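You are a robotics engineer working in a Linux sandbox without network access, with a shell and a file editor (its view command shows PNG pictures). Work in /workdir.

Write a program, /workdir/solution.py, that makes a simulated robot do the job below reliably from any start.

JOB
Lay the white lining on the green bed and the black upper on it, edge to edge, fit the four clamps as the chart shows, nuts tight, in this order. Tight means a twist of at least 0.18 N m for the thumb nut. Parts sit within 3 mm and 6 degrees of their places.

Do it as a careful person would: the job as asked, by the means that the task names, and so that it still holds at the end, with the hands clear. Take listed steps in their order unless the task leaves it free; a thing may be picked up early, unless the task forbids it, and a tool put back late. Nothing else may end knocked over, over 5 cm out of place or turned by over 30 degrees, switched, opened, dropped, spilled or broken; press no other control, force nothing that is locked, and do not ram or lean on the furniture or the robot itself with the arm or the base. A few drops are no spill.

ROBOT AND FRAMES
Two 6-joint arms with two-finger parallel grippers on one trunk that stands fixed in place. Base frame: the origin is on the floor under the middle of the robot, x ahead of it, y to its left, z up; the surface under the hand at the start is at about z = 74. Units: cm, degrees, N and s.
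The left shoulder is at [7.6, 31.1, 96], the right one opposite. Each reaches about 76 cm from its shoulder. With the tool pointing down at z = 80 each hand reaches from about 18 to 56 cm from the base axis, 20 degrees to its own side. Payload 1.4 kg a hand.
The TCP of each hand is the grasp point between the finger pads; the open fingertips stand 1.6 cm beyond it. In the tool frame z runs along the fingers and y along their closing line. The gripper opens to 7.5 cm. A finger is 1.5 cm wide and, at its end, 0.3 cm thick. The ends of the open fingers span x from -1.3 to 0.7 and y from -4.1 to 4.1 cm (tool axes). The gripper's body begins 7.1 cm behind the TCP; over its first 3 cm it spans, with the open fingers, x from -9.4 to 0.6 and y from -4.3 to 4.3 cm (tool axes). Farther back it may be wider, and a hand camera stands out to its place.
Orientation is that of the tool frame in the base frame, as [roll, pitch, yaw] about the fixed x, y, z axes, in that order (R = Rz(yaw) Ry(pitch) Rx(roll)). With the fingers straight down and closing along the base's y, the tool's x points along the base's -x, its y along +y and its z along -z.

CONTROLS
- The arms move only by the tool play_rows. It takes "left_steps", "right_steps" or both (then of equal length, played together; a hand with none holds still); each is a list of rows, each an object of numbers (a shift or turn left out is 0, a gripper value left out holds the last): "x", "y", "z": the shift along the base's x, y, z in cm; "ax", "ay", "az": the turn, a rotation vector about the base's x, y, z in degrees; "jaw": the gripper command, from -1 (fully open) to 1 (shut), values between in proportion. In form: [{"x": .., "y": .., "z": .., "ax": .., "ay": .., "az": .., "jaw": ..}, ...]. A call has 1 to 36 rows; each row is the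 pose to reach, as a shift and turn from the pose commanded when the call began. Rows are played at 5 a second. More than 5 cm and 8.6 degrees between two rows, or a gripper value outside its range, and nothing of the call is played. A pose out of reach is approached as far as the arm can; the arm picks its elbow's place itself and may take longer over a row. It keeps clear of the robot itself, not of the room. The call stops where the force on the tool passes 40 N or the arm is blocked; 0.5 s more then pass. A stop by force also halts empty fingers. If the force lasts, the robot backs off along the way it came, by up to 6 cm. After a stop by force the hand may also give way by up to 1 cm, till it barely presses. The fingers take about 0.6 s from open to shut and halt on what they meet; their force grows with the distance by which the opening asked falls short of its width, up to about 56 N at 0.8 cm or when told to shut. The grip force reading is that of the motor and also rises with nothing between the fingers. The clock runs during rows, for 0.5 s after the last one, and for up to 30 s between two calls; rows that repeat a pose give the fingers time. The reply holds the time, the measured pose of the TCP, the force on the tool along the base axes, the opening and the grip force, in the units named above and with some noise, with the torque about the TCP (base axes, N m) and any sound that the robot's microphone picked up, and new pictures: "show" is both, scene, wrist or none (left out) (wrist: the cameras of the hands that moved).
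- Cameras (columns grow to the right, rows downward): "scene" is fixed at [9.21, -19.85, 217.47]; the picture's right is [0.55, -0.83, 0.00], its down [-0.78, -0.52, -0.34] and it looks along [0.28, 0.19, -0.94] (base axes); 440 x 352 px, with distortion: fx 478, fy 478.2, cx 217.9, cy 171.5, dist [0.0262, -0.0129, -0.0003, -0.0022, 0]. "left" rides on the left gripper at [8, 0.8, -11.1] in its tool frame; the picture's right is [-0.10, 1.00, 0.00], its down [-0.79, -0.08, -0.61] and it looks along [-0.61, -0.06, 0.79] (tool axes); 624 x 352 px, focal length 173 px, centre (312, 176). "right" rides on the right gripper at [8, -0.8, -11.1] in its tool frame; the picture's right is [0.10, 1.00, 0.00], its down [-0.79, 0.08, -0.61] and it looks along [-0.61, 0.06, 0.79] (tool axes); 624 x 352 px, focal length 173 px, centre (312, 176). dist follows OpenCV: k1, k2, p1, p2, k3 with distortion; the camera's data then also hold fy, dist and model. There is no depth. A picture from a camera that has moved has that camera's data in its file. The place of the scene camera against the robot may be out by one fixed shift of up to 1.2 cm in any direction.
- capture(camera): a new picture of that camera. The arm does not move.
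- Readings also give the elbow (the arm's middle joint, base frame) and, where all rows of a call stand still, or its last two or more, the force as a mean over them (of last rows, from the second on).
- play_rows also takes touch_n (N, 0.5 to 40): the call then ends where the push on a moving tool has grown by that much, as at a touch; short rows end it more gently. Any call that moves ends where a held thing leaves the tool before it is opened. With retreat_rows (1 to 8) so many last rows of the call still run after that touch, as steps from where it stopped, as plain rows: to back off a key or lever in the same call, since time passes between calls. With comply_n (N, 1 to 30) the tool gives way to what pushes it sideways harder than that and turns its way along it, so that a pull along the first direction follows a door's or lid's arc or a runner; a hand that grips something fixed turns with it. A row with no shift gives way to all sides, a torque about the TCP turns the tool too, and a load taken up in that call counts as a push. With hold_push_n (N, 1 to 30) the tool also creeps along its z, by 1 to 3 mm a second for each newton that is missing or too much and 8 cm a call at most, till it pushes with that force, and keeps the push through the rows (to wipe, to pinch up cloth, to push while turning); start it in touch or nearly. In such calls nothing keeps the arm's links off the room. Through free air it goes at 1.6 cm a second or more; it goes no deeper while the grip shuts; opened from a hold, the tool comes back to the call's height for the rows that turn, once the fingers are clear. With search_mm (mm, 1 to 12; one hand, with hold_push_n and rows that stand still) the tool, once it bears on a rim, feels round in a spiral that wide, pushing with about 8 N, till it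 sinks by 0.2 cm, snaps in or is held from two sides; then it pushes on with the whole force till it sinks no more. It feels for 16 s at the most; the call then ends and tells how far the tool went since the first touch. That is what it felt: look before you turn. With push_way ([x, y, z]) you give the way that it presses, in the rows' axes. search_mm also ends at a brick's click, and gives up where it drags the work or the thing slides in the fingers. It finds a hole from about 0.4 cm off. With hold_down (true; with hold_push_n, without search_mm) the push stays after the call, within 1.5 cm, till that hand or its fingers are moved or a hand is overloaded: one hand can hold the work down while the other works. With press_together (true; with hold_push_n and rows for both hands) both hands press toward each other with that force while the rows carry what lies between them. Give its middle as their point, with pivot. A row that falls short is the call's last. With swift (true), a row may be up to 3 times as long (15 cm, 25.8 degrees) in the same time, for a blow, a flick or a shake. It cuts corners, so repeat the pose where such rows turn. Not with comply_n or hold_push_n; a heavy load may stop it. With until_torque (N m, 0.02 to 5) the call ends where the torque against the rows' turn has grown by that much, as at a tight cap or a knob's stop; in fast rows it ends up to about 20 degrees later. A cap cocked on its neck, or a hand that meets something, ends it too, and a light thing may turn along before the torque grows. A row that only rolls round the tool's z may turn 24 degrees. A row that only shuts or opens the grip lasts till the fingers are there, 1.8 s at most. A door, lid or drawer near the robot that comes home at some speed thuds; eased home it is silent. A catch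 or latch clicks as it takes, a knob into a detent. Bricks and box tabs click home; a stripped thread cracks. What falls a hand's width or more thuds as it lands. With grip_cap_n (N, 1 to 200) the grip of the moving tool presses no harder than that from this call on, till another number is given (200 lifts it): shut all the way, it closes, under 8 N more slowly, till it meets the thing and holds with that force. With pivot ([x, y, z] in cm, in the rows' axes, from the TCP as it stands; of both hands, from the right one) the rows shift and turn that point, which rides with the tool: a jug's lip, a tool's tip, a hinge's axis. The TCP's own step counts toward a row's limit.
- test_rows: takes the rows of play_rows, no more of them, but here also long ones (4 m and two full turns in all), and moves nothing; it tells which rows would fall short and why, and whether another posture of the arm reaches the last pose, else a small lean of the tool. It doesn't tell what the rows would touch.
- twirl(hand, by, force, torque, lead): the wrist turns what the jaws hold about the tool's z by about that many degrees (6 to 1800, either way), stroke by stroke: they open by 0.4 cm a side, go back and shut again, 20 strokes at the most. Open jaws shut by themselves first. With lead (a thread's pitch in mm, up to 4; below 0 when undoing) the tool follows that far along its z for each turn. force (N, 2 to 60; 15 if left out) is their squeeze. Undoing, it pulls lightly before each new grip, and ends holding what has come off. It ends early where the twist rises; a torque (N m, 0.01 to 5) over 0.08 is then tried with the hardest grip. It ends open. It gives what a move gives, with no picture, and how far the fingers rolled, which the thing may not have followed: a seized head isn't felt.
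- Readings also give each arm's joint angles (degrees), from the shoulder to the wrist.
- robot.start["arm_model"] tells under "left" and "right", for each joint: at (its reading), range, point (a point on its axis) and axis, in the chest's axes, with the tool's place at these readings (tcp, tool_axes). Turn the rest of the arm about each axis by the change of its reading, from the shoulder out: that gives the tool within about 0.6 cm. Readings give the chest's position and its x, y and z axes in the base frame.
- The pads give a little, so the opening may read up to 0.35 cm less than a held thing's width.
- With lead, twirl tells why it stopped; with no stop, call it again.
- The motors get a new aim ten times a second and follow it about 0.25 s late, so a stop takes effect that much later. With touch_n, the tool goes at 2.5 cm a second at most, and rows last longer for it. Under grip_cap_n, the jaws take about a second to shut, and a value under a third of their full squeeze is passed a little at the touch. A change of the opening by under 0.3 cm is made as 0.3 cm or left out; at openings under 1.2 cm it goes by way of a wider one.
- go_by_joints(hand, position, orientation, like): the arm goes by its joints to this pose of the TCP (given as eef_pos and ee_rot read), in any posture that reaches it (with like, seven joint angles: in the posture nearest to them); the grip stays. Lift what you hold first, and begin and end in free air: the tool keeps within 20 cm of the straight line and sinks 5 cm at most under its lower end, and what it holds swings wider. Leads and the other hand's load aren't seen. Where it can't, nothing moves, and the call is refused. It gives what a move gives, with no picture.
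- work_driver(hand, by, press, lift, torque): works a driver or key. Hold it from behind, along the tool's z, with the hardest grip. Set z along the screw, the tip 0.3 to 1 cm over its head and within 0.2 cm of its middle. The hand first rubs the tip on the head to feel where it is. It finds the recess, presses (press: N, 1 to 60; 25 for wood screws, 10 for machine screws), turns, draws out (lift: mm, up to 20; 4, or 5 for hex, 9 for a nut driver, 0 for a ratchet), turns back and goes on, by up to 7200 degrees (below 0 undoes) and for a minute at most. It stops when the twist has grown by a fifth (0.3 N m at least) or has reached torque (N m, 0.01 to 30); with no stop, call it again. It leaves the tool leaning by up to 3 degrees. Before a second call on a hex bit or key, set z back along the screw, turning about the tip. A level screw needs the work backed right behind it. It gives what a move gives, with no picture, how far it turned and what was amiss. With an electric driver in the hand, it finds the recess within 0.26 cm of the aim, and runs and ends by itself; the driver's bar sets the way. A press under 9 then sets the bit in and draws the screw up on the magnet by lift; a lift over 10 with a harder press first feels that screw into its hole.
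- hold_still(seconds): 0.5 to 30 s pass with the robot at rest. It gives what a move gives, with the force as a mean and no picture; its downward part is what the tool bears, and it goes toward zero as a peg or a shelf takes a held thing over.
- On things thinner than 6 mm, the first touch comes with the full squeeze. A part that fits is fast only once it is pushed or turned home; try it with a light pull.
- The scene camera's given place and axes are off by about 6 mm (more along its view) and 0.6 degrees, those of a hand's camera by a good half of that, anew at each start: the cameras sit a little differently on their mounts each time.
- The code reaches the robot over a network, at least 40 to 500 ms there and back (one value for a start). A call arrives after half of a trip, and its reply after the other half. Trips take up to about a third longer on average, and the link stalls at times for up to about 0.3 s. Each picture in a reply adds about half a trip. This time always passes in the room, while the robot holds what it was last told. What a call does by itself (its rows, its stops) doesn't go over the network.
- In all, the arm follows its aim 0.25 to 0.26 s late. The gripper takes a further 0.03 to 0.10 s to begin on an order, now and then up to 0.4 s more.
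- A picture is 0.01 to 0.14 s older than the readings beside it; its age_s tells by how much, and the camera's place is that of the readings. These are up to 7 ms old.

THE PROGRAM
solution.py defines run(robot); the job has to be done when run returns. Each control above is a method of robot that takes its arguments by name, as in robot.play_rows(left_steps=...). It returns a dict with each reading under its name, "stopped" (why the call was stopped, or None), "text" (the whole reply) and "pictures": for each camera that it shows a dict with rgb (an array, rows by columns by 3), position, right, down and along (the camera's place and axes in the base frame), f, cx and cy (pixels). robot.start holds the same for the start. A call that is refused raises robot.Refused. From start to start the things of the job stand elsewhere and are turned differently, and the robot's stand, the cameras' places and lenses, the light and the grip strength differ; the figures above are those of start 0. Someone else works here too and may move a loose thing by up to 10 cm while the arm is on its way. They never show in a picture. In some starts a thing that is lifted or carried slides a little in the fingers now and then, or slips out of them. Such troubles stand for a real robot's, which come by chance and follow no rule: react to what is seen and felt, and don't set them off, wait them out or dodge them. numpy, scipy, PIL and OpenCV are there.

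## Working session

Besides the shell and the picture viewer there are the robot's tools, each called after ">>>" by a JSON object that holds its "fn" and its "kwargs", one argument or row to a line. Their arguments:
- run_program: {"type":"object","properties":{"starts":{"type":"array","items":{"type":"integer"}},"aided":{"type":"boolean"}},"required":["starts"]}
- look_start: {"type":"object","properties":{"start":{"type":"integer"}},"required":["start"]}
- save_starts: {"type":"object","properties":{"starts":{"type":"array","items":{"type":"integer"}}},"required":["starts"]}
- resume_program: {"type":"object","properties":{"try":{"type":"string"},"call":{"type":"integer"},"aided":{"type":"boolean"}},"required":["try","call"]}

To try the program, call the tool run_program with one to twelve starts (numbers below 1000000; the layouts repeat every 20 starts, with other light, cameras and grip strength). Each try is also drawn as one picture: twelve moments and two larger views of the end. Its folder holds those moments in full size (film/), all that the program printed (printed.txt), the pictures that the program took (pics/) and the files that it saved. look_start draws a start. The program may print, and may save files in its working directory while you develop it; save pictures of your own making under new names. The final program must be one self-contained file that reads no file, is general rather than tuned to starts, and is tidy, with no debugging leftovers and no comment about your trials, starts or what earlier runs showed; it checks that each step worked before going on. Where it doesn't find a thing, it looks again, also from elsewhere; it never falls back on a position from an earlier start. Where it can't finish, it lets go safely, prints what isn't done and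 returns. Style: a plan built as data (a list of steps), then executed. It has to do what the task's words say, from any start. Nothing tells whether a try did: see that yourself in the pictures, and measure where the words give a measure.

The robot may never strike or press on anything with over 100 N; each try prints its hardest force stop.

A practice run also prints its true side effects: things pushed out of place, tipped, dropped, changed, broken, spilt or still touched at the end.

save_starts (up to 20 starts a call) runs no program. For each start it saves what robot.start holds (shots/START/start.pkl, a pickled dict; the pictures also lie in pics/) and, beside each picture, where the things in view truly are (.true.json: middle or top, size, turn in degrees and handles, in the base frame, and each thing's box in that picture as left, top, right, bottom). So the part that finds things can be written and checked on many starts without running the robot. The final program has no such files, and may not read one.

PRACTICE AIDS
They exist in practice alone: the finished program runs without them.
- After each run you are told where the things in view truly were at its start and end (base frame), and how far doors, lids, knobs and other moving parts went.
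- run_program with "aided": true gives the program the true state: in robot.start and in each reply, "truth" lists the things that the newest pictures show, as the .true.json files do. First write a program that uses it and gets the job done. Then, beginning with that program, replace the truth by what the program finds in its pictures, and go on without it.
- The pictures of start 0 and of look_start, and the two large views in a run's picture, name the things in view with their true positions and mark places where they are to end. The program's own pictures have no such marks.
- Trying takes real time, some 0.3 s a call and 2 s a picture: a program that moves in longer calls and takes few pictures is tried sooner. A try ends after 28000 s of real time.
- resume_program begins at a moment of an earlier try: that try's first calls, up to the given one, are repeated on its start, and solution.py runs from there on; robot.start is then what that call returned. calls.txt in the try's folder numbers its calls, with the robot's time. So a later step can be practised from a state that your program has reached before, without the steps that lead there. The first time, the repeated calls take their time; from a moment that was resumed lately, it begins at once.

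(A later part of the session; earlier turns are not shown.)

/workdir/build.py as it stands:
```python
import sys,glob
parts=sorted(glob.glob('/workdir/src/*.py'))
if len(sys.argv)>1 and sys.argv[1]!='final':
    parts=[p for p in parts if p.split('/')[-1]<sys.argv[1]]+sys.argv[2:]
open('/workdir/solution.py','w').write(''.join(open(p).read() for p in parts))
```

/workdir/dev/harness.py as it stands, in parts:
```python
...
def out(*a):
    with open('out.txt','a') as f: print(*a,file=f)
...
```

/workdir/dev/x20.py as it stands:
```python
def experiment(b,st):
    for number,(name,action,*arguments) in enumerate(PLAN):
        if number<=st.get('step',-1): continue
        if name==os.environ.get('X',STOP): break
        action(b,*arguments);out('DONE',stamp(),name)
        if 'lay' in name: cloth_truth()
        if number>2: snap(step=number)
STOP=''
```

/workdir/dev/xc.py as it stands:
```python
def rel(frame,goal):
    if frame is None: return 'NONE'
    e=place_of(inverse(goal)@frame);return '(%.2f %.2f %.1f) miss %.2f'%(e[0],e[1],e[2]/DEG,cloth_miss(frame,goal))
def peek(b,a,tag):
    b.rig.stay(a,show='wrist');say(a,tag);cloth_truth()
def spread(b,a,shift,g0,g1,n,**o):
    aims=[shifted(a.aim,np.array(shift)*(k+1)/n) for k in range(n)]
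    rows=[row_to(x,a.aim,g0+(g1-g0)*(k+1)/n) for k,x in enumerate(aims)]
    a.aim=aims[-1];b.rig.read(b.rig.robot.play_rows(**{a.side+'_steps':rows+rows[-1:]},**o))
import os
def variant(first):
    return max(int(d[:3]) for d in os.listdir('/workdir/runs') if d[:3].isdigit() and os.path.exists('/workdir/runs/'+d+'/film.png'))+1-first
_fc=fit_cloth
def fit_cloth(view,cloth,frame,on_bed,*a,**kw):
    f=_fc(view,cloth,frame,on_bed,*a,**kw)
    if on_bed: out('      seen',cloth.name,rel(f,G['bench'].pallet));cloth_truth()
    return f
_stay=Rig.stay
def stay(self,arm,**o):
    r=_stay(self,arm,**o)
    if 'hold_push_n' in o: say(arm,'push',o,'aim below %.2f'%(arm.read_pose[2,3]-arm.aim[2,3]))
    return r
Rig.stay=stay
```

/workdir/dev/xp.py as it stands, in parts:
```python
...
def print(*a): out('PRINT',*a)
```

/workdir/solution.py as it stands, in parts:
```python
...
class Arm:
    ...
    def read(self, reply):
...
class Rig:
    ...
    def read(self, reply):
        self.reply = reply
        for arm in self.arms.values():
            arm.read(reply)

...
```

>>> {"fn": "run_program", "kwargs": {
  "starts": [2,3,19,4,9,13],
  "aided": true
}}

```text
start 2: the program crashed; ended at 2 s after 1 calls; force stops 0; side effects: none; picture: runs/057_start2/film.png
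truly, at the start (base frame, cm): junior lining middle [40.2, 21.0, 74.1], its own corners [[48.5, 10.1, 74.1], [48.5, 31.9, 74.1], [30.4, 25.8, 74.1], [30.4, 16.2, 74.1]], 100% lying open; junior upper middle [40.2, -42.0, 74.2], its own corners [[48.5, -52.9, 74.2], [48.5, -31.1, 74.2], [30.4, -37.2, 74.2], [30.4, -46.8, 74.2]], 100% lying open; finger clamp middle [59.7, -0.6, 74.8], turned -104.0 degrees; finger clamp middle [53.9, 18.8, 74.8], turned 162.0 degrees; finger clamp middle [74.8, 23.6, 74.8], turned 68.0 degrees; finger clamp middle [58.4, 11.9, 74.8], turned 11.0 degrees; thumb nut middle [69.1, -46.5, 74.7], turned 69.0 degrees; thumb nut middle [55.6, -29.5, 74.7], turned -82.0 degrees; thumb nut middle [54.4, -52.5, 74.7], turned 59.0 degrees; thumb nut middle [59.7, -22.3, 74.7], turned -123.0 degrees
truly, at the end (base frame, cm): junior lining middle [40.2, 21.0, 74.1], its own corners [[48.5, 10.1, 74.1], [48.5, 31.9, 74.1], [30.4, 25.8, 74.1], [30.4, 16.2, 74.1]], 100% lying open; junior upper middle [40.2, -42.0, 74.2], its own corners [[48.5, -52.9, 74.2], [48.5, -31.1, 74.2], [30.4, -37.2, 74.2], [30.4, -46.8, 74.2]], 100% lying open; finger clamp middle [59.7, -0.6, 74.8], turned -104.0 degrees; finger clamp middle [53.9, 18.8, 74.8], turned 162.0 degrees; finger clamp middle [74.8, 23.6, 74.8], turned 68.0 degrees; finger clamp middle [58.4, 11.9, 74.8], turned 11.0 degrees; thumb nut middle [69.1, -46.5, 74.7], turned 69.0 degrees; thumb nut middle [55.6, -29.5, 74.7], turned -82.0 degrees; thumb nut middle [54.4, -52.5, 74.7], turned 59.0 degrees; thumb nut middle [59.7, -22.3, 74.7], turned -123.0 degrees
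Traceback (most recent call last):
  File "solution.py", line 2192, in run
    try: experiment(G['bench'],st)
         ~~~~~~~~~~^^^^^^^^^^^^^^^
  File "solution.py", line 2264, in experiment
    action(b,*arguments);out('DONE',stamp(),name)
    ~~~~~~^^^^^^^^^^^^^^
  File "solution.py", line 1292, in find_pallet
    self.look(arm, view)
    ~~~~~~~~~^^^^^^^^^^^
  File "solution.py", line 2173, in look
    say(arm,'look','| cam moved',brief(difference(v.camera,C0)),'used' if len(arm.sightings)>n else 'UNUSED')
    ~~~^^^^^^^^^^^^^^^^^^^^^^^^^^^^^^^^^^^^^^^^^^^^^^^^^^^^^^^^^^^^^^^^^^^^^^^^^^^^^^^^^^^^^^^^^^^^^^^^^^^^^^
  File "solution.py", line 2153, in say
    out(stamp(),tag,arm.side[0],Q[:3,3],'yaw %.1f tilt'%(yaw_of(Q)/DEG),Q[:2,2]/DEG,'F',arm.force,'M',arm.moment,'gap',arm.gap,arm.grip,*more)
    ~~~^^^^^^^^^^^^^^^^^^^^^^^^^^^^^^^^^^^^^^^^^^^^^^^^^^^^^^^^^^^^^^^^^^^^^^^^^^^^^^^^^^^^^^^^^^^^^^^^^^^^^^^^^^^^^^^^^^^^^^^^^^^^^^^^^^^^^^^
  File "solution.py", line 2122, in out
    with open('out.txt','a') as f: print(*a,file=f)
                                   ~~~~~^^^^^^^^^^^
TypeError: print() got an unexpected keyword argument 'file'

During handling of the above exception, another exception occurred:

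Traceback (most recent call last):
  File "solution.py", line 2193, in run
    except Exception: out(traceback.format_exc()[-1500:])
                      ~~~^^^^^^^^^^^^^^^^^^^^^^^^^^^^^^^^
  File "solution.py", line 2122, in out
    with open('out.txt','a') as f: print(*a,file=f)
                                   ~~~~~^^^^^^^^^^^
TypeError: print() got an unexpected keyword argument 'file'

start 3: the program crashed; ended at 3 s after 1 calls; force stops 0; side effects: none; picture: runs/057_start3/film.png
truly, at the start (base frame, cm): junior lining middle [40.2, 31.0, 74.1], its own corners [[48.5, 20.1, 74.1], [48.5, 41.9, 74.1], [30.4, 35.8, 74.1], [30.4, 26.2, 74.1]], 100% lying open; junior upper middle [40.2, -32.0, 74.2], its own corners [[48.5, -42.9, 74.2], [48.5, -21.1, 74.2], [30.4, -27.2, 74.2], [30.4, -36.8, 74.2]], 100% lying open; finger clamp middle [58.0, 8.2, 74.8], turned 61.0 degrees; finger clamp middle [52.8, 32.3, 74.8], turned 101.0 degrees; finger clamp middle [76.4, 34.3, 74.8], turned -61.0 degrees; finger clamp middle [62.8, 34.7, 74.8], turned -92.0 degrees; thumb nut middle [38.6, -46.8, 74.7], turned -60.0 degrees; thumb nut middle [58.1, -18.2, 74.7], turned -63.0 degrees; thumb nut middle [59.8, -31.9, 74.7], turned -108.0 degrees; thumb nut middle [54.5, -37.0, 74.7], turned 166.0 degrees; left insole middle [39.3, -53.7, 75.2], turned -90.0 degrees; side pad middle [54.5, -53.5, 74.4], turned -90.0 degrees
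truly, at the end (base frame, cm): junior lining middle [40.2, 31.0, 74.1], its own corners [[48.5, 20.1, 74.1], [48.5, 41.9, 74.1], [30.4, 35.8, 74.1], [30.4, 26.2, 74.1]], 100% lying open; junior upper middle [40.2, -32.0, 74.2], its own corners [[48.5, -42.9, 74.2], [48.5, -21.1, 74.2], [30.4, -27.2, 74.2], [30.4, -36.8, 74.2]], 100% lying open; finger clamp middle [58.0, 8.2, 74.8], turned 61.0 degrees; finger clamp middle [52.8, 32.3, 74.8], turned 101.0 degrees; finger clamp middle [76.4, 34.3, 74.8], turned -61.0 degrees; finger clamp middle [62.8, 34.7, 74.8], turned -92.0 degrees; thumb nut middle [38.6, -46.8, 74.7], turned -60.0 degrees; thumb nut middle [58.1, -18.2, 74.7], turned -63.0 degrees; thumb nut middle [59.8, -31.9, 74.7], turned -108.0 degrees; thumb nut middle [54.5, -37.0, 74.7], turned 166.0 degrees; left insole middle [39.3, -53.7, 75.2], turned -90.0 degrees; insole rest middle [39.3, -53.7, 74.5], turned -90.0 degrees
Traceback (most recent call last):
  File "solution.py", line 2192, in run
    try: experiment(G['bench'],st)
         ~~~~~~~~~~^^^^^^^^^^^^^^^
  File "solution.py", line 2264, in experiment
    action(b,*arguments);out('DONE',stamp(),name)
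    ~~~~~~^^^^^^^^^^^^^^
  File "solution.py", line 1292, in find_pallet
    self.look(arm, view)
    ~~~~~~~~~^^^^^^^^^^^
  File "solution.py", line 2173, in look
    say(arm,'look','| cam moved',brief(difference(v.camera,C0)),'used' if len(arm.sightings)>n else 'UNUSED')
    ~~~^^^^^^^^^^^^^^^^^^^^^^^^^^^^^^^^^^^^^^^^^^^^^^^^^^^^^^^^^^^^^^^^^^^^^^^^^^^^^^^^^^^^^^^^^^^^^^^^^^^^^^
  File "solution.py", line 2153, in say
    out(stamp(),tag,arm.side[0],Q[:3,3],'yaw %.1f tilt'%(yaw_of(Q)/DEG),Q[:2,2]/DEG,'F',arm.force,'M',arm.moment,'gap',arm.gap,arm.grip,*more)
    ~~~^^^^^^^^^^^^^^^^^^^^^^^^^^^^^^^^^^^^^^^^^^^^^^^^^^^^^^^^^^^^^^^^^^^^^^^^^^^^^^^^^^^^^^^^^^^^^^^^^^^^^^^^^^^^^^^^^^^^^^^^^^^^^^^^^^^^^^^
  File "solution.py", line 2122, in out
    with open('out.txt','a') as f: print(*a,file=f)
                                   ~~~~~^^^^^^^^^^^
TypeError: print() got an unexpected keyword argument 'file'

During handling of the above exception, another exception occurred:

Traceback (most recent call last):
  File "solution.py", line 2193, in run
    except Exception: out(traceback.format_exc()[-1500:])
                      ~~~^^^^^^^^^^^^^^^^^^^^^^^^^^^^^^^^
  File "solution.py", line 2122, in out
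    with open('out.txt','a') as f: print(*a,file=f)
                                   ~~~~~^^^^^^^^^^^
TypeError: print() got an unexpected keyword argument 'file'

start 19: the program crashed; ended at 3 s after 1 calls; force stops 0; side effects: none; picture: runs/057_start19/film.png
truly, at the start (base frame, cm): junior lining middle [30.2, 36.0, 74.1], its own corners [[38.5, 25.1, 74.1], [38.5, 46.9, 74.1], [20.4, 40.8, 74.1], [20.4, 31.2, 74.1]], 100% lying open; junior upper middle [30.2, -27.0, 74.2], its own corners [[38.5, -37.9, 74.2], [38.5, -16.1, 74.2], [20.4, -22.2, 74.2], [20.4, -31.8, 74.2]], 100% lying open; finger clamp middle [43.6, 27.4, 74.8], turned -140.0 degrees; finger clamp middle [66.9, 32.5, 74.8], turned 85.0 degrees; finger clamp middle [53.2, 32.0, 74.8], turned 73.0 degrees; finger clamp middle [49.8, 16.8, 74.8], turned -129.0 degrees; thumb nut middle [53.4, -37.0, 74.7], turned -170.0 degrees; thumb nut middle [50.0, -4.0, 74.7], turned -149.0 degrees; thumb nut middle [43.2, -23.2, 74.7], turned 151.0 degrees; thumb nut middle [49.3, -18.6, 74.7], turned -90.0 degrees; left insole middle [29.3, -48.7, 75.2], turned -90.0 degrees; chart middle [66.0, 1.7, 87.3], turned -85.0 degrees; insole rest middle [29.3, -48.7, 74.5], turned -90.0 degrees; side pad middle [44.5, -48.5, 74.4], turned -90.0 degrees
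truly, at the end (base frame, cm): junior lining middle [30.2, 36.0, 74.1], its own corners [[38.5, 25.1, 74.1], [38.5, 46.9, 74.1], [20.4, 40.8, 74.1], [20.4, 31.2, 74.1]], 100% lying open; junior upper middle [30.2, -27.0, 74.2], its own corners [[38.5, -37.9, 74.2], [38.5, -16.1, 74.2], [20.4, -22.2, 74.2], [20.4, -31.8, 74.2]], 100% lying open; finger clamp middle [43.6, 27.4, 74.8], turned -140.0 degrees; finger clamp middle [66.9, 32.5, 74.8], turned 85.0 degrees; finger clamp middle [53.2, 32.0, 74.8], turned 73.0 degrees; finger clamp middle [49.8, 16.8, 74.8], turned -129.0 degrees; thumb nut middle [53.4, -37.0, 74.7], turned -170.0 degrees; thumb nut middle [50.0, -4.0, 74.7], turned -149.0 degrees; thumb nut middle [43.2, -23.2, 74.7], turned 151.0 degrees; thumb nut middle [49.3, -18.6, 74.7], turned -90.0 degrees; left insole middle [29.3, -48.7, 75.2], turned -90.0 degrees; insole rest middle [29.3, -48.7, 74.5], turned -90.0 degrees; side pad middle [44.5, -48.5, 74.4], turned -90.0 degrees; chart middle [66.0, 1.7, 87.3], turned -85.0 degrees; ball pad middle [44.5, -54.0, 74.4], turned -90.0 degrees; left midsole middle [29.3, -58.5, 74.7], turned -90.0 degrees
Traceback (most recent call last):
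  File "solution.py", line 2192, in run
    try: experiment(G['bench'],st)
         ~~~~~~~~~~^^^^^^^^^^^^^^^
  File "solution.py", line 2264, in experiment
    action(b,*arguments);out('DONE',stamp(),name)
    ~~~~~~^^^^^^^^^^^^^^
  File "solution.py", line 1292, in find_pallet
    self.look(arm, view)
    ~~~~~~~~~^^^^^^^^^^^
  File "solution.py", line 2173, in look
    say(arm,'look','| cam moved',brief(difference(v.camera,C0)),'used' if len(arm.sightings)>n else 'UNUSED')
    ~~~^^^^^^^^^^^^^^^^^^^^^^^^^^^^^^^^^^^^^^^^^^^^^^^^^^^^^^^^^^^^^^^^^^^^^^^^^^^^^^^^^^^^^^^^^^^^^^^^^^^^^^
  File "solution.py", line 2153, in say
    out(stamp(),tag,arm.side[0],Q[:3,3],'yaw %.1f tilt'%(yaw_of(Q)/DEG),Q[:2,2]/DEG,'F',arm.force,'M',arm.moment,'gap',arm.gap,arm.grip,*more)
    ~~~^^^^^^^^^^^^^^^^^^^^^^^^^^^^^^^^^^^^^^^^^^^^^^^^^^^^^^^^^^^^^^^^^^^^^^^^^^^^^^^^^^^^^^^^^^^^^^^^^^^^^^^^^^^^^^^^^^^^^^^^^^^^^^^^^^^^^^^
  File "solution.py", line 2122, in out
    with open('out.txt','a') as f: print(*a,file=f)
                                   ~~~~~^^^^^^^^^^^
TypeError: print() got an unexpected keyword argument 'file'

During handling of the above exception, another exception occurred:

Traceback (most recent call last):
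  File "solution.py", line 2193, in run
    except Exception: out(traceback.format_exc()[-1500:])
                      ~~~^^^^^^^^^^^^^^^^^^^^^^^^^^^^^^^^
  File "solution.py", line 2122, in out
    with open('out.txt','a') as f: print(*a,file=f)
                                   ~~~~~^^^^^^^^^^^
TypeError: print() got an unexpected keyword argument 'file'

start 4: the program crashed; ended at 3 s after 1 calls; force stops 0; side effects: none; picture: runs/057_start4/film.png
truly, at the start (base frame, cm): junior lining middle [30.2, 21.0, 74.1], its own corners [[38.5, 10.1, 74.1], [38.5, 31.9, 74.1], [20.4, 25.8, 74.1], [20.4, 16.2, 74.1]], 100% lying open; junior upper middle [30.2, -42.0, 74.2], its own corners [[38.5, -52.9, 74.2], [38.5, -31.1, 74.2], [20.4, -37.2, 74.2], [20.4, -46.8, 74.2]], 100% lying open; finger clamp middle [50.9, 13.8, 74.8], turned -56.0 degrees; finger clamp middle [46.2, 6.6, 74.8], turned -24.0 degrees; finger clamp middle [49.3, -0.3, 74.8], turned 155.0 degrees; finger clamp middle [52.3, 25.5, 74.8], turned -8.0 degrees; thumb nut middle [53.3, -43.4, 74.7], turned -58.0 degrees; thumb nut middle [42.9, -50.1, 74.7], turned 81.0 degrees; thumb nut middle [45.1, -32.4, 74.7], turned -63.0 degrees; thumb nut middle [44.7, -44.1, 74.7], turned 134.0 degrees; chart middle [65.0, -13.7, 87.3], turned -91.0 degrees
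truly, at the end (base frame, cm): junior lining middle [30.2, 21.0, 74.1], its own corners [[38.5, 10.1, 74.1], [38.5, 31.9, 74.1], [20.4, 25.8, 74.1], [20.4, 16.2, 74.1]], 100% lying open; junior upper middle [30.2, -42.0, 74.2], its own corners [[38.5, -52.9, 74.2], [38.5, -31.1, 74.2], [20.4, -37.2, 74.2], [20.4, -46.8, 74.2]], 100% lying open; finger clamp middle [50.9, 13.8, 74.8], turned -56.0 degrees; finger clamp middle [46.2, 6.6, 74.8], turned -24.0 degrees; finger clamp middle [49.3, -0.3, 74.8], turned 155.0 degrees; finger clamp middle [52.3, 25.5, 74.8], turned -8.0 degrees; thumb nut middle [53.3, -43.4, 74.7], turned -58.0 degrees; thumb nut middle [42.9, -50.1, 74.7], turned 81.0 degrees; thumb nut middle [45.1, -32.4, 74.7], turned -63.0 degrees; thumb nut middle [44.7, -44.1, 74.7], turned 134.0 degrees; chart middle [65.0, -13.7, 87.3], turned -91.0 degrees
Traceback (most recent call last):
  File "solution.py", line 2192, in run
    try: experiment(G['bench'],st)
         ~~~~~~~~~~^^^^^^^^^^^^^^^
  File "solution.py", line 2264, in experiment
    action(b,*arguments);out('DONE',stamp(),name)
    ~~~~~~^^^^^^^^^^^^^^
  File "solution.py", line 1292, in find_pallet
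    self.look(arm, view)
    ~~~~~~~~~^^^^^^^^^^^
  File "solution.py", line 2173, in look
    say(arm,'look','| cam moved',brief(difference(v.camera,C0)),'used' if len(arm.sightings)>n else 'UNUSED')
    ~~~^^^^^^^^^^^^^^^^^^^^^^^^^^^^^^^^^^^^^^^^^^^^^^^^^^^^^^^^^^^^^^^^^^^^^^^^^^^^^^^^^^^^^^^^^^^^^^^^^^^^^^
  File "solution.py", line 2153, in say
    out(stamp(),tag,arm.side[0],Q[:3,3],'yaw %.1f tilt'%(yaw_of(Q)/DEG),Q[:2,2]/DEG,'F',arm.force,'M',arm.moment,'gap',arm.gap,arm.grip,*more)
    ~~~^^^^^^^^^^^^^^^^^^^^^^^^^^^^^^^^^^^^^^^^^^^^^^^^^^^^^^^^^^^^^^^^^^^^^^^^^^^^^^^^^^^^^^^^^^^^^^^^^^^^^^^^^^^^^^^^^^^^^^^^^^^^^^^^^^^^^^^
  File "solution.py", line 2122, in out
    with open('out.txt','a') as f: print(*a,file=f)
                                   ~~~~~^^^^^^^^^^^
TypeError: print() got an unexpected keyword argument 'file'

During handling of the above exception, another exception occurred:

Traceback (most recent call last):
  File "solution.py", line 2193, in run
    except Exception: out(traceback.format_exc()[-1500:])
                      ~~~^^^^^^^^^^^^^^^^^^^^^^^^^^^^^^^^
  File "solution.py", line 2122, in out
    with open('out.txt','a') as f: print(*a,file=f)
                                   ~~~~~^^^^^^^^^^^
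TypeError: print() got an unexpected keyword argument 'file'

start 9: the program crashed; ended at 3 s after 1 calls; force stops 0; side effects: none; picture: runs/057_start9/film.png
truly, at the start (base frame, cm): junior lining middle [35.2, 31.0, 74.1], its own corners [[43.5, 20.1, 74.1], [43.5, 41.9, 74.1], [25.4, 35.8, 74.1], [25.4, 26.2, 74.1]], 100% lying open; junior upper middle [35.2, -32.0, 74.2], its own corners [[43.5, -42.9, 74.2], [43.5, -21.1, 74.2], [25.4, -27.2, 74.2], [25.4, -36.8, 74.2]], 100% lying open; finger clamp middle [73.6, 35.1, 74.8], turned -17.0 degrees; finger clamp middle [52.3, 24.3, 74.8], turned 68.0 degrees; finger clamp middle [62.3, 30.8, 74.8], turned -13.0 degrees; finger clamp middle [55.2, -0.3, 74.8], turned 108.0 degrees; thumb nut middle [46.5, -19.7, 74.7], turned -112.0 degrees; thumb nut middle [54.7, -12.5, 74.7], turned -142.0 degrees; thumb nut middle [63.7, -32.8, 74.7], turned 15.0 degrees; thumb nut middle [55.8, -18.6, 74.7], turned 140.0 degrees; left insole middle [34.4, -53.6, 75.2], turned -90.0 degrees; left midsole middle [34.4, -63.4, 74.7], turned -90.0 degrees; side pad middle [49.5, -53.5, 74.4], turned -90.0 degrees; ball pad middle [49.5, -59.0, 74.4], turned -90.0 degrees; left outsole middle [34.4, -73.9, 74.5], turned -90.0 degrees; heel cushion middle [49.5, -65.0, 74.4], turned -90.0 degrees
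truly, at the end (base frame, cm): junior lining middle [35.2, 31.0, 74.1], its own corners [[43.5, 20.1, 74.1], [43.5, 41.9, 74.1], [25.4, 35.8, 74.1], [25.4, 26.2, 74.1]], 100% lying open; junior upper middle [35.2, -32.0, 74.2], its own corners [[43.5, -42.9, 74.2], [43.5, -21.1, 74.2], [25.4, -27.2, 74.2], [25.4, -36.8, 74.2]], 100% lying open; finger clamp middle [73.6, 35.1, 74.8], turned -17.0 degrees; finger clamp middle [52.3, 24.3, 74.8], turned 68.0 degrees; finger clamp middle [62.3, 30.8, 74.8], turned -13.0 degrees; finger clamp middle [55.2, -0.3, 74.8], turned 108.0 degrees; thumb nut middle [46.5, -19.7, 74.7], turned -112.0 degrees; thumb nut middle [54.7, -12.5, 74.7], turned -142.0 degrees; thumb nut middle [63.7, -32.8, 74.7], turned 15.0 degrees; thumb nut middle [55.8, -18.6, 74.7], turned 140.0 degrees; left insole middle [34.4, -53.6, 75.2], turned -90.0 degrees; insole rest middle [34.3, -53.7, 74.5], turned -90.0 degrees
Traceback (most recent call last):
  File "solution.py", line 2192, in run
    try: experiment(G['bench'],st)
         ~~~~~~~~~~^^^^^^^^^^^^^^^
  File "solution.py", line 2264, in experiment
    action(b,*arguments);out('DONE',stamp(),name)
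    ~~~~~~^^^^^^^^^^^^^^
  File "solution.py", line 1292, in find_pallet
    self.look(arm, view)
    ~~~~~~~~~^^^^^^^^^^^
  File "solution.py", line 2173, in look
    say(arm,'look','| cam moved',brief(difference(v.camera,C0)),'used' if len(arm.sightings)>n else 'UNUSED')
    ~~~^^^^^^^^^^^^^^^^^^^^^^^^^^^^^^^^^^^^^^^^^^^^^^^^^^^^^^^^^^^^^^^^^^^^^^^^^^^^^^^^^^^^^^^^^^^^^^^^^^^^^^
  File "solution.py", line 2153, in say
    out(stamp(),tag,arm.side[0],Q[:3,3],'yaw %.1f tilt'%(yaw_of(Q)/DEG),Q[:2,2]/DEG,'F',arm.force,'M',arm.moment,'gap',arm.gap,arm.grip,*more)
    ~~~^^^^^^^^^^^^^^^^^^^^^^^^^^^^^^^^^^^^^^^^^^^^^^^^^^^^^^^^^^^^^^^^^^^^^^^^^^^^^^^^^^^^^^^^^^^^^^^^^^^^^^^^^^^^^^^^^^^^^^^^^^^^^^^^^^^^^^^
  File "solution.py", line 2122, in out
    with open('out.txt','a') as f: print(*a,file=f)
                                   ~~~~~^^^^^^^^^^^
TypeError: print() got an unexpected keyword argument 'file'

During handling of the above exception, another exception occurred:

Traceback (most recent call last):
  File "solution.py", line 2193, in run
    except Exception: out(traceback.format_exc()[-1500:])
                      ~~~^^^^^^^^^^^^^^^^^^^^^^^^^^^^^^^^
  File "solution.py", line 2122, in out
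    with open('out.txt','a') as f: print(*a,file=f)
                                   ~~~~~^^^^^^^^^^^
TypeError: print() got an unexpected keyword argument 'file'

start 13: the program crashed; ended at 3 s after 1 calls; force stops 0; side effects: none; picture: runs/057_start13/film.png
truly, at the start (base frame, cm): junior lining middle [35.2, 31.0, 74.1], its own corners [[43.5, 20.1, 74.1], [43.5, 41.9, 74.1], [25.4, 35.8, 74.1], [25.4, 26.2, 74.1]], 100% lying open; junior upper middle [35.2, -32.0, 74.2], its own corners [[43.5, -42.9, 74.2], [43.5, -21.1, 74.2], [25.4, -27.2, 74.2], [25.4, -36.8, 74.2]], 100% lying open; finger clamp middle [61.6, 16.7, 74.8], turned -113.0 degrees; finger clamp middle [51.9, 17.1, 74.8], turned -1.0 degrees; finger clamp middle [49.8, 39.9, 74.8], turned -165.0 degrees; finger clamp middle [68.2, 36.2, 74.8], turned -120.0 degrees; thumb nut middle [54.5, -29.5, 74.7], turned -25.0 degrees; thumb nut middle [54.3, -3.7, 74.7], turned 148.0 degrees; thumb nut middle [55.3, -11.4, 74.7], turned 120.0 degrees; thumb nut middle [45.9, -21.2, 74.7], turned -119.0 degrees; chart middle [71.9, -9.6, 87.3], turned -92.0 degrees
truly, at the end (base frame, cm): junior lining middle [35.2, 31.0, 74.1], its own corners [[43.5, 20.1, 74.1], [43.5, 41.9, 74.1], [25.4, 35.8, 74.1], [25.4, 26.2, 74.1]], 100% lying open; junior upper middle [35.2, -32.0, 74.2], its own corners [[43.5, -42.9, 74.2], [43.5, -21.1, 74.2], [25.4, -27.2, 74.2], [25.4, -36.8, 74.2]], 100% lying open; finger clamp middle [61.6, 16.7, 74.8], turned -113.0 degrees; finger clamp middle [51.9, 17.1, 74.8], turned -1.0 degrees; finger clamp middle [49.8, 39.9, 74.8], turned -165.0 degrees; finger clamp middle [68.2, 36.2, 74.8], turned -120.0 degrees; thumb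 nut middle [54.5, -29.5, 74.7], turned -25.0 degrees; thumb nut middle [54.3, -3.7, 74.7], turned 148.0 degrees; thumb nut middle [55.3, -11.4, 74.7], turned 120.0 degrees; thumb nut middle [45.9, -21.2, 74.7], turned -119.0 degrees; left insole middle [34.3, -53.7, 75.2], turned -90.0 degrees; insole rest middle [34.3, -53.7, 74.5], turned -90.0 degrees; chart middle [71.9, -9.6, 87.3], turned -92.0 degrees
Traceback (most recent call last):
  File "solution.py", line 2192, in run
    try: experiment(G['bench'],st)
         ~~~~~~~~~~^^^^^^^^^^^^^^^
  File "solution.py", line 2264, in experiment
    action(b,*arguments);out('DONE',stamp(),name)
    ~~~~~~^^^^^^^^^^^^^^
  File "solution.py", line 1292, in find_pallet
    self.look(arm, view)
    ~~~~~~~~~^^^^^^^^^^^
  File "solution.py", line 2173, in look
    say(arm,'look','| cam moved',brief(difference(v.camera,C0)),'used' if len(arm.sightings)>n else 'UNUSED')
    ~~~^^^^^^^^^^^^^^^^^^^^^^^^^^^^^^^^^^^^^^^^^^^^^^^^^^^^^^^^^^^^^^^^^^^^^^^^^^^^^^^^^^^^^^^^^^^^^^^^^^^^^^
  File "solution.py", line 2153, in say
    out(stamp(),tag,arm.side[0],Q[:3,3],'yaw %.1f tilt'%(yaw_of(Q)/DEG),Q[:2,2]/DEG,'F',arm.force,'M',arm.moment,'gap',arm.gap,arm.grip,*more)
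    ~~~^^^^^^^^^^^^^^^^^^^^^^^^^^^^^^^^^^^^^^^^^^^^^^^^^^^^^^^^^^^^^^^^^^^^^^^^^^^^^^^^^^^^^^^^^^^^^^^^^^^^^^^^^^^^^^^^^^^^^^^^^^^^^^^^^^^^^^^
  File "solution.py", line 2122, in out
    with open('out.txt','a') as f: print(*a,file=f)
                                   ~~~~~^^^^^^^^^^^
TypeError: print() got an unexpected keyword argument 'file'

During handling of the above exception, another exception occurred:

Traceback (most recent call last):
  File "solution.py", line 2193, in run
    except Exception: out(traceback.format_exc()[-1500:])
                      ~~~^^^^^^^^^^^^^^^^^^^^^^^^^^^^^^^^
  File "solution.py", line 2122, in out
    with open('out.txt','a') as f: print(*a,file=f)
                                   ~~~~~^^^^^^^^^^^
TypeError: print() got an unexpected keyword argument 'file'
```

```bash
cd /workdir; for R in runs/057*; do echo $R; grep "DONE\|END\|PRINT\|Trouble\|Error" $R/out.txt | cut -c1-100 | awk '{printf "%s; ", $0}' | sed 's/DONE //g; s/ w[0-9]*//g; s/fit the //g'; echo; done
```

```text
runs/057_start13

runs/057_start19

runs/057_start2

runs/057_start3

runs/057_start4

runs/057_start9
```

```bash
cd /workdir; rm -rf runs/057*/pics; python3 - <<'E'
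s=open('dev/harness.py').read()
s=s.replace("f: print(*a,file=f)","f: f.write(' '.join(map(str,a))+'\\n')")
open('dev/harness.py','w').write(s)
E
cat > dev/sum.sh <<'E'
#!/bin/bash
for R in /workdir/runs/$1*; do echo "== ${R##*/}"; grep "^DONE\|^END\|PRINT\|Trouble:\|Error" $R/out.txt | grep -v "find the\|calibrate" | cut -c1-120 | sed 's/^DONE //; s/ t[0-9]* w[0-9]* / /; s/fit the //; s/lay the //' | awk '{printf "%s; ", $0}'; echo; done
E
chmod +x dev/sum.sh; python3 build.py 99 dev/harness.py dev/xc.py dev/xp.py dev/x20.py; cd /tmp && python3 -c "
import sys; sys.path.insert(0,'/workdir')
import solution; solution.print('a',1)"; cat /tmp/out.txt; python3 -m pyflakes /workdir/solution.py 2>&1 | grep -v redefin | head
```

```text
PRINT a 1
python3.13: No module named pyflakes
```

>>> {"fn": "run_program", "kwargs": {
  "starts": [2,3,19,4,9,13],
  "aided": true
}}

```text
start 2: the program ran to its end; ended at 554 s after 261 calls; force stops 0; side effects: none; picture: runs/058_start2/film.png
truly, at the start (base frame, cm): junior lining middle [40.2, 21.0, 74.1], its own corners [[48.5, 10.1, 74.1], [48.5, 31.9, 74.1], [30.4, 25.8, 74.1], [30.4, 16.2, 74.1]], 100% lying open; junior upper middle [40.2, -42.0, 74.2], its own corners [[48.5, -52.9, 74.2], [48.5, -31.1, 74.2], [30.4, -37.2, 74.2], [30.4, -46.8, 74.2]], 100% lying open; finger clamp middle [59.7, -0.6, 74.8], turned -104.0 degrees; finger clamp middle [53.9, 18.8, 74.8], turned 162.0 degrees; finger clamp middle [74.8, 23.6, 74.8], turned 68.0 degrees; finger clamp middle [58.4, 11.9, 74.8], turned 11.0 degrees; thumb nut middle [69.1, -46.5, 74.7], turned 69.0 degrees; thumb nut middle [55.6, -29.5, 74.7], turned -82.0 degrees; thumb nut middle [54.4, -52.5, 74.7], turned 59.0 degrees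; thumb nut middle [59.7, -22.3, 74.7], turned -123.0 degrees
truly, at the end (base frame, cm): junior lining middle [43.4, -10.3, 75.2], its own corners [[51.7, -21.2, 75.2], [51.8, 0.4, 75.2], [33.8, -5.6, 75.2], [33.7, -15.0, 75.2]], 100% lying open; junior upper middle [43.3, -10.6, 75.5], its own corners [[51.7, -21.6, 75.5], [51.4, 0.5, 75.5], [33.6, -6.2, 75.5], [33.7, -15.2, 75.5]], 100% lying open; finger clamp middle [33.9, -2.5, 75.6], turned 128.0 degrees; finger clamp middle [45.7, 1.0, 75.6], turned 100.0 degrees; finger clamp middle [74.8, 23.6, 74.8], turned 68.0 degrees; finger clamp middle [45.8, -22.1, 75.6], turned -103.0 degrees; thumb nut middle [69.1, -46.5, 74.7], turned 69.0 degrees; thumb nut middle [55.6, -29.5, 74.7], turned -82.0 degrees; thumb nut middle [54.4, -52.5, 74.7], turned 59.0 degrees; thumb nut middle [59.7, -22.3, 74.7], turned -123.0 degrees; chart middle [75.2, -8.7, 87.3], turned -89.0 degrees
truly, parts that move: light switch rocker turns from -7 (shut) to 7 (open) degrees: 7 at the start, 7 to 7 on the way, 7 at the end

start 3: the program ran to its end; ended at 474 s after 246 calls; force stops 0; side effects: pallet clamp0 is still touched; picture: runs/058_start3/film.png
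truly, at the start (base frame, cm): junior lining middle [40.2, 31.0, 74.1], its own corners [[48.5, 20.1, 74.1], [48.5, 41.9, 74.1], [30.4, 35.8, 74.1], [30.4, 26.2, 74.1]], 100% lying open; junior upper middle [40.2, -32.0, 74.2], its own corners [[48.5, -42.9, 74.2], [48.5, -21.1, 74.2], [30.4, -27.2, 74.2], [30.4, -36.8, 74.2]], 100% lying open; finger clamp middle [58.0, 8.2, 74.8], turned 61.0 degrees; finger clamp middle [52.8, 32.3, 74.8], turned 101.0 degrees; finger clamp middle [76.4, 34.3, 74.8], turned -61.0 degrees; finger clamp middle [62.8, 34.7, 74.8], turned -92.0 degrees; thumb nut middle [38.6, -46.8, 74.7], turned -60.0 degrees; thumb nut middle [58.1, -18.2, 74.7], turned -63.0 degrees; thumb nut middle [59.8, -31.9, 74.7], turned -108.0 degrees; thumb nut middle [54.5, -37.0, 74.7], turned 166.0 degrees; left insole middle [39.3, -53.7, 75.2], turned -90.0 degrees; side pad middle [54.5, -53.5, 74.4], turned -90.0 degrees
truly, at the end (base frame, cm): junior lining middle [43.2, -0.1, 75.2], its own corners [[51.2, -11.2, 75.2], [51.6, 10.6, 75.2], [33.7, 4.7, 75.2], [33.4, -4.5, 75.2]], 100% lying open; junior upper middle [43.2, -0.7, 75.5], its own corners [[51.4, -11.7, 75.5], [51.3, 10.4, 75.8], [33.4, 3.8, 75.5], [33.5, -5.2, 75.4]], 100% lying open; finger clamp middle [59.6, 1.5, 74.8], turned 58.0 degrees; finger clamp middle [45.7, 11.0, 75.6], turned 100.0 degrees; finger clamp middle [76.4, 34.3, 74.8], turned -61.0 degrees; finger clamp middle [66.3, 34.3, 75.1], turned -113.0 degrees; thumb nut middle [38.6, -46.8, 74.7], turned -60.0 degrees; thumb nut middle [58.1, -18.2, 74.7], turned -63.0 degrees; thumb nut middle [59.8, -31.9, 74.7], turned -108.0 degrees; thumb nut middle [54.5, -37.0, 74.7], turned 166.0 degrees; chart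 middle [73.5, 6.0, 87.3], turned -85.0 degrees

start 19: the program ran to its end; ended at 102 s after 33 calls; force stops 0; side effects: junior lining is still touched; picture: runs/058_start19/film.png
truly, at the start (base frame, cm): junior lining middle [30.2, 36.0, 74.1], its own corners [[38.5, 25.1, 74.1], [38.5, 46.9, 74.1], [20.4, 40.8, 74.1], [20.4, 31.2, 74.1]], 100% lying open; junior upper middle [30.2, -27.0, 74.2], its own corners [[38.5, -37.9, 74.2], [38.5, -16.1, 74.2], [20.4, -22.2, 74.2], [20.4, -31.8, 74.2]], 100% lying open; finger clamp middle [43.6, 27.4, 74.8], turned -140.0 degrees; finger clamp middle [66.9, 32.5, 74.8], turned 85.0 degrees; finger clamp middle [53.2, 32.0, 74.8], turned 73.0 degrees; finger clamp middle [49.8, 16.8, 74.8], turned -129.0 degrees; thumb nut middle [53.4, -37.0, 74.7], turned -170.0 degrees; thumb nut middle [50.0, -4.0, 74.7], turned -149.0 degrees; thumb nut middle [43.2, -23.2, 74.7], turned 151.0 degrees; thumb nut middle [49.3, -18.6, 74.7], turned -90.0 degrees; left insole middle [29.3, -48.7, 75.2], turned -90.0 degrees; chart middle [66.0, 1.7, 87.3], turned -85.0 degrees; insole rest middle [29.3, -48.7, 74.5], turned -90.0 degrees; side pad middle [44.5, -48.5, 74.4], turned -90.0 degrees
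truly, at the end (base frame, cm): junior lining middle [43.5, 4.2, 82.5], its own corners [[47.2, -5.0, 74.1], [43.1, 14.3, 75.0], [39.2, 6.8, 87.4], [38.6, 1.0, 87.2]], 47% lying open; junior upper middle [30.2, -27.0, 74.2], its own corners [[38.5, -37.9, 74.2], [38.5, -16.1, 74.2], [20.4, -22.2, 74.2], [20.4, -31.8, 74.2]], 100% lying open; finger clamp middle [43.6, 27.4, 74.8], turned -140.0 degrees; finger clamp middle [66.9, 32.5, 74.8], turned 85.0 degrees; finger clamp middle [53.2, 32.0, 74.8], turned 73.0 degrees; finger clamp middle [49.8, 16.8, 74.8], turned -129.0 degrees; thumb nut middle [53.4, -37.0, 74.7], turned -170.0 degrees; thumb nut middle [50.0, -4.0, 74.7], turned -149.0 degrees; thumb nut middle [43.2, -23.2, 74.7], turned 151.0 degrees; thumb nut middle [49.3, -18.6, 74.7], turned -90.0 degrees; left insole middle [29.3, -48.7, 75.2], turned -90.0 degrees; left midsole middle [29.3, -58.5, 74.7], turned -90.0 degrees; chart middle [66.0, 1.7, 87.3], turned -85.0 degrees; side pad middle [44.5, -48.5, 74.4], turned -90.0 degrees; ball pad middle [44.5, -54.0, 74.4], turned -90.0 degrees; heel cushion middle [44.5, -60.0, 74.4], turned -90.0 degrees

start 4: the program ran to its end; ended at 1146 s after 458 calls; force stops 0; side effects: none; picture: runs/058_start4/film.png
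truly, at the start (base frame, cm): junior lining middle [30.2, 21.0, 74.1], its own corners [[38.5, 10.1, 74.1], [38.5, 31.9, 74.1], [20.4, 25.8, 74.1], [20.4, 16.2, 74.1]], 100% lying open; junior upper middle [30.2, -42.0, 74.2], its own corners [[38.5, -52.9, 74.2], [38.5, -31.1, 74.2], [20.4, -37.2, 74.2], [20.4, -46.8, 74.2]], 100% lying open; finger clamp middle [50.9, 13.8, 74.8], turned -56.0 degrees; finger clamp middle [46.2, 6.6, 74.8], turned -24.0 degrees; finger clamp middle [49.3, -0.3, 74.8], turned 155.0 degrees; finger clamp middle [52.3, 25.5, 74.8], turned -8.0 degrees; thumb nut middle [53.3, -43.4, 74.7], turned -58.0 degrees; thumb nut middle [42.9, -50.1, 74.7], turned 81.0 degrees; thumb nut middle [45.1, -32.4, 74.7], turned -63.0 degrees; thumb nut middle [44.7, -44.1, 74.7], turned 134.0 degrees; chart middle [65.0, -13.7, 87.3], turned -91.0 degrees
truly, at the end (base frame, cm): junior lining middle [32.8, -10.0, 75.2], its own corners [[41.1, -21.0, 75.2], [41.1, 1.0, 75.2], [23.1, -5.5, 75.1], [23.1, -14.6, 75.2]], 100% lying open; junior upper middle [33.8, -10.9, 75.5], its own corners [[42.3, -21.2, 75.4], [41.9, -0.1, 75.5], [24.2, -6.8, 75.6], [24.2, -15.5, 75.4]], 100% lying open; finger clamp middle [23.9, -18.6, 75.6], turned -129.0 degrees; finger clamp middle [23.9, -2.5, 75.6], turned 128.0 degrees; finger clamp middle [35.7, 1.0, 75.6], turned 101.0 degrees; finger clamp middle [35.7, -21.9, 75.6], turned -102.0 degrees; thumb nut middle [23.9, -18.5, 77.1], turned 138.0 degrees; thumb nut middle [23.9, -2.5, 77.1], turned 158.0 degrees; thumb nut middle [35.8, 0.9, 77.1], turned 54.0 degrees; thumb nut middle [35.8, -21.9, 77.1], turned -122.0 degrees; left insole middle [29.3, -63.7, 75.2], turned -90.0 degrees; insole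 rest middle [29.3, -63.7, 74.5], turned -90.0 degrees; side pad middle [44.5, -63.5, 74.4], turned -90.0 degrees; left midsole middle [29.3, -73.5, 74.7], turned -90.0 degrees; ball pad middle [44.5, -69.0, 74.4], turned -90.0 degrees; shank middle [50.7, -69.0, 75.2], turned 0.0 degrees

start 9: the program ran to its end; ended at 431 s after 203 calls; force stops 0; side effects: pallet clamp0 is still touched; picture: runs/058_start9/film.png
truly, at the start (base frame, cm): junior lining middle [35.2, 31.0, 74.1], its own corners [[43.5, 20.1, 74.1], [43.5, 41.9, 74.1], [25.4, 35.8, 74.1], [25.4, 26.2, 74.1]], 100% lying open; junior upper middle [35.2, -32.0, 74.2], its own corners [[43.5, -42.9, 74.2], [43.5, -21.1, 74.2], [25.4, -27.2, 74.2], [25.4, -36.8, 74.2]], 100% lying open; finger clamp middle [73.6, 35.1, 74.8], turned -17.0 degrees; finger clamp middle [52.3, 24.3, 74.8], turned 68.0 degrees; finger clamp middle [62.3, 30.8, 74.8], turned -13.0 degrees; finger clamp middle [55.2, -0.3, 74.8], turned 108.0 degrees; thumb nut middle [46.5, -19.7, 74.7], turned -112.0 degrees; thumb nut middle [54.7, -12.5, 74.7], turned -142.0 degrees; thumb nut middle [63.7, -32.8, 74.7], turned 15.0 degrees; thumb nut middle [55.8, -18.6, 74.7], turned 140.0 degrees; left insole middle [34.4, -53.6, 75.2], turned -90.0 degrees; left midsole middle [34.4, -63.4, 74.7], turned -90.0 degrees; side pad middle [49.5, -53.5, 74.4], turned -90.0 degrees; ball pad middle [49.5, -59.0, 74.4], turned -90.0 degrees; left outsole middle [34.4, -73.9, 74.5], turned -90.0 degrees; heel cushion middle [49.5, -65.0, 74.4], turned -90.0 degrees
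truly, at the end (base frame, cm): junior lining middle [38.6, -0.4, 75.2], its own corners [[46.8, -11.4, 75.2], [47.0, 10.4, 75.2], [28.9, 4.3, 75.2], [28.8, -4.9, 75.2]], 100% lying open; junior upper middle [38.6, -0.6, 75.5], its own corners [[46.8, -11.6, 75.5], [46.9, 10.3, 75.5], [28.8, 4.1, 75.5], [28.9, -5.2, 75.5]], 100% lying open; finger clamp middle [73.6, 35.0, 74.8], turned -2.0 degrees; finger clamp middle [40.7, 11.0, 75.6], turned 100.0 degrees; finger clamp middle [40.7, -12.0, 75.6], turned -101.0 degrees; finger clamp middle [28.8, 7.6, 75.6], turned 127.0 degrees; thumb nut middle [46.5, -19.7, 74.7], turned -112.0 degrees; thumb nut middle [54.7, -12.5, 74.7], turned -142.0 degrees; thumb nut middle [63.7, -32.8, 74.7], turned 15.0 degrees; thumb nut middle [55.8, -18.6, 74.7], turned 140.0 degrees; left insole middle [34.4, -53.6, 75.2], turned -90.0 degrees; left midsole middle [34.4, -63.4, 74.7], turned -90.0 degrees; side pad middle [49.5, -53.5, 74.4], turned -90.0 degrees; ball pad middle [49.5, -59.0, 74.4], turned -90.0 degrees; left outsole middle [34.4, -73.9, 74.5], turned -90.0 degrees; heel cushion middle [49.5, -65.0, 74.4], turned -90.0 degrees

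start 13: the program ran to its end; ended at 576 s after 309 calls; force stops 0; side effects: pallet clamp3 is still touched; picture: runs/058_start13/film.png
truly, at the start (base frame, cm): junior lining middle [35.2, 31.0, 74.1], its own corners [[43.5, 20.1, 74.1], [43.5, 41.9, 74.1], [25.4, 35.8, 74.1], [25.4, 26.2, 74.1]], 100% lying open; junior upper middle [35.2, -32.0, 74.2], its own corners [[43.5, -42.9, 74.2], [43.5, -21.1, 74.2], [25.4, -27.2, 74.2], [25.4, -36.8, 74.2]], 100% lying open; finger clamp middle [61.6, 16.7, 74.8], turned -113.0 degrees; finger clamp middle [51.9, 17.1, 74.8], turned -1.0 degrees; finger clamp middle [49.8, 39.9, 74.8], turned -165.0 degrees; finger clamp middle [68.2, 36.2, 74.8], turned -120.0 degrees; thumb nut middle [54.5, -29.5, 74.7], turned -25.0 degrees; thumb nut middle [54.3, -3.7, 74.7], turned 148.0 degrees; thumb nut middle [55.3, -11.4, 74.7], turned 120.0 degrees; thumb nut middle [45.9, -21.2, 74.7], turned -119.0 degrees; chart middle [71.9, -9.6, 87.3], turned -92.0 degrees
truly, at the end (base frame, cm): junior lining middle [37.4, -1.3, 75.2], its own corners [[44.5, -12.8, 74.9], [46.7, 8.6, 75.2], [28.1, 4.2, 75.2], [27.3, -5.0, 75.1]], 100% lying open; junior upper middle [39.7, 0.2, 75.5], its own corners [[48.6, -10.1, 75.2], [47.1, 11.7, 75.2], [30.0, 4.1, 75.5], [30.3, -4.9, 76.2]], 100% lying open; finger clamp middle [28.8, 7.6, 75.6], turned 127.0 degrees; finger clamp middle [40.8, -12.0, 75.8], turned -103.0 degrees; finger clamp middle [40.7, 11.0, 75.6], turned 100.0 degrees; finger clamp middle [68.7, 36.2, 74.8], turned -136.0 degrees; thumb nut middle [54.5, -29.5, 74.7], turned -25.0 degrees; thumb nut middle [54.3, -3.7, 74.7], turned 148.0 degrees; thumb nut middle [55.3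, -11.4, 74.7], turned 120.0 degrees; thumb nut middle [45.9, -21.2, 74.7], turned -119.0 degrees; left insole middle [34.3, -53.7, 75.2], turned -90.0 degrees; left midsole middle [34.3, -63.5, 74.7], turned -90.0 degrees; ball pad middle [49.5, -59.0, 74.4], turned -90.0 degrees; heel cushion middle [49.5, -65.0, 74.4], turned -90.0 degrees; left outsole middle [34.3, -74.0, 74.5], turned -90.0 degrees; shank middle [55.7, -59.0, 75.2], turned 0.0 degrees
```

```bash
cd /workdir; dev/sum.sh 058
```

```text
== 058_start13
126 lining; PRINT The upper may be more than 3 mm from its place.; 237 upper; 253 heel left clamp; 277 heel right clamp; 303 toe left clamp; PRINT Trying another way, as the left arm can't reach [68. 34. 78.].; <run_path>.Trouble: the left arm can't reach [68. 34. 78.]; <run_path>.Trouble: the left arm finds no free way to [69. 34. 79.]; END 309 t576 w1393; 
== 058_start19
<run_path>.Trouble: the left arm can't reach [26.  5. 80.]; END 33 t102 w162; 
== 058_start2
86 lining; PRINT The upper may be more than 3 mm from its place.; 172 upper; 190 heel left clamp; 218 heel right clamp; 245 toe left clamp; <run_path>.Trouble: no clamp is in sight and in reach; END 261 t554 w1116; 
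== 058_start3
87 lining; PRINT The upper may be more than 3 mm from its place.; 215 upper; 231 heel left clamp; PRINT A clamp has slipped out of the fingers.; PRINT Trying another way, as the right arm can't reach [60.  2. 78.].; <run_path>.Trouble: the right arm can't reach [60.  2. 78.]; <run_path>.Trouble: the right arm finds no free way to [59.  3. 79.]; END 246 t474 w1017; 
== 058_start4
93 lining; PRINT The upper may be more than 3 mm from its place.; 177 upper; 192 heel left clamp; 218 heel right clamp; 232 toe left clamp; 247 toe right clamp; 313 heel left nut; 356 heel right nut; 410 toe left nut; 456 toe right nut; 458 take the hands clear; END 458 t1146 w2413; 
== 058_start9
100 lining; 123 upper; 145 heel left clamp; 177 heel right clamp; 198 toe left clamp; PRINT Trying another way, as the left arm can't reach [74. 36. 78.].; <run_path>.Trouble: the left arm can't reach [74. 36. 78.]; <run_path>.Trouble: the left arm finds no free way to [73. 36. 79.]; END 203 t430 w761; 
```

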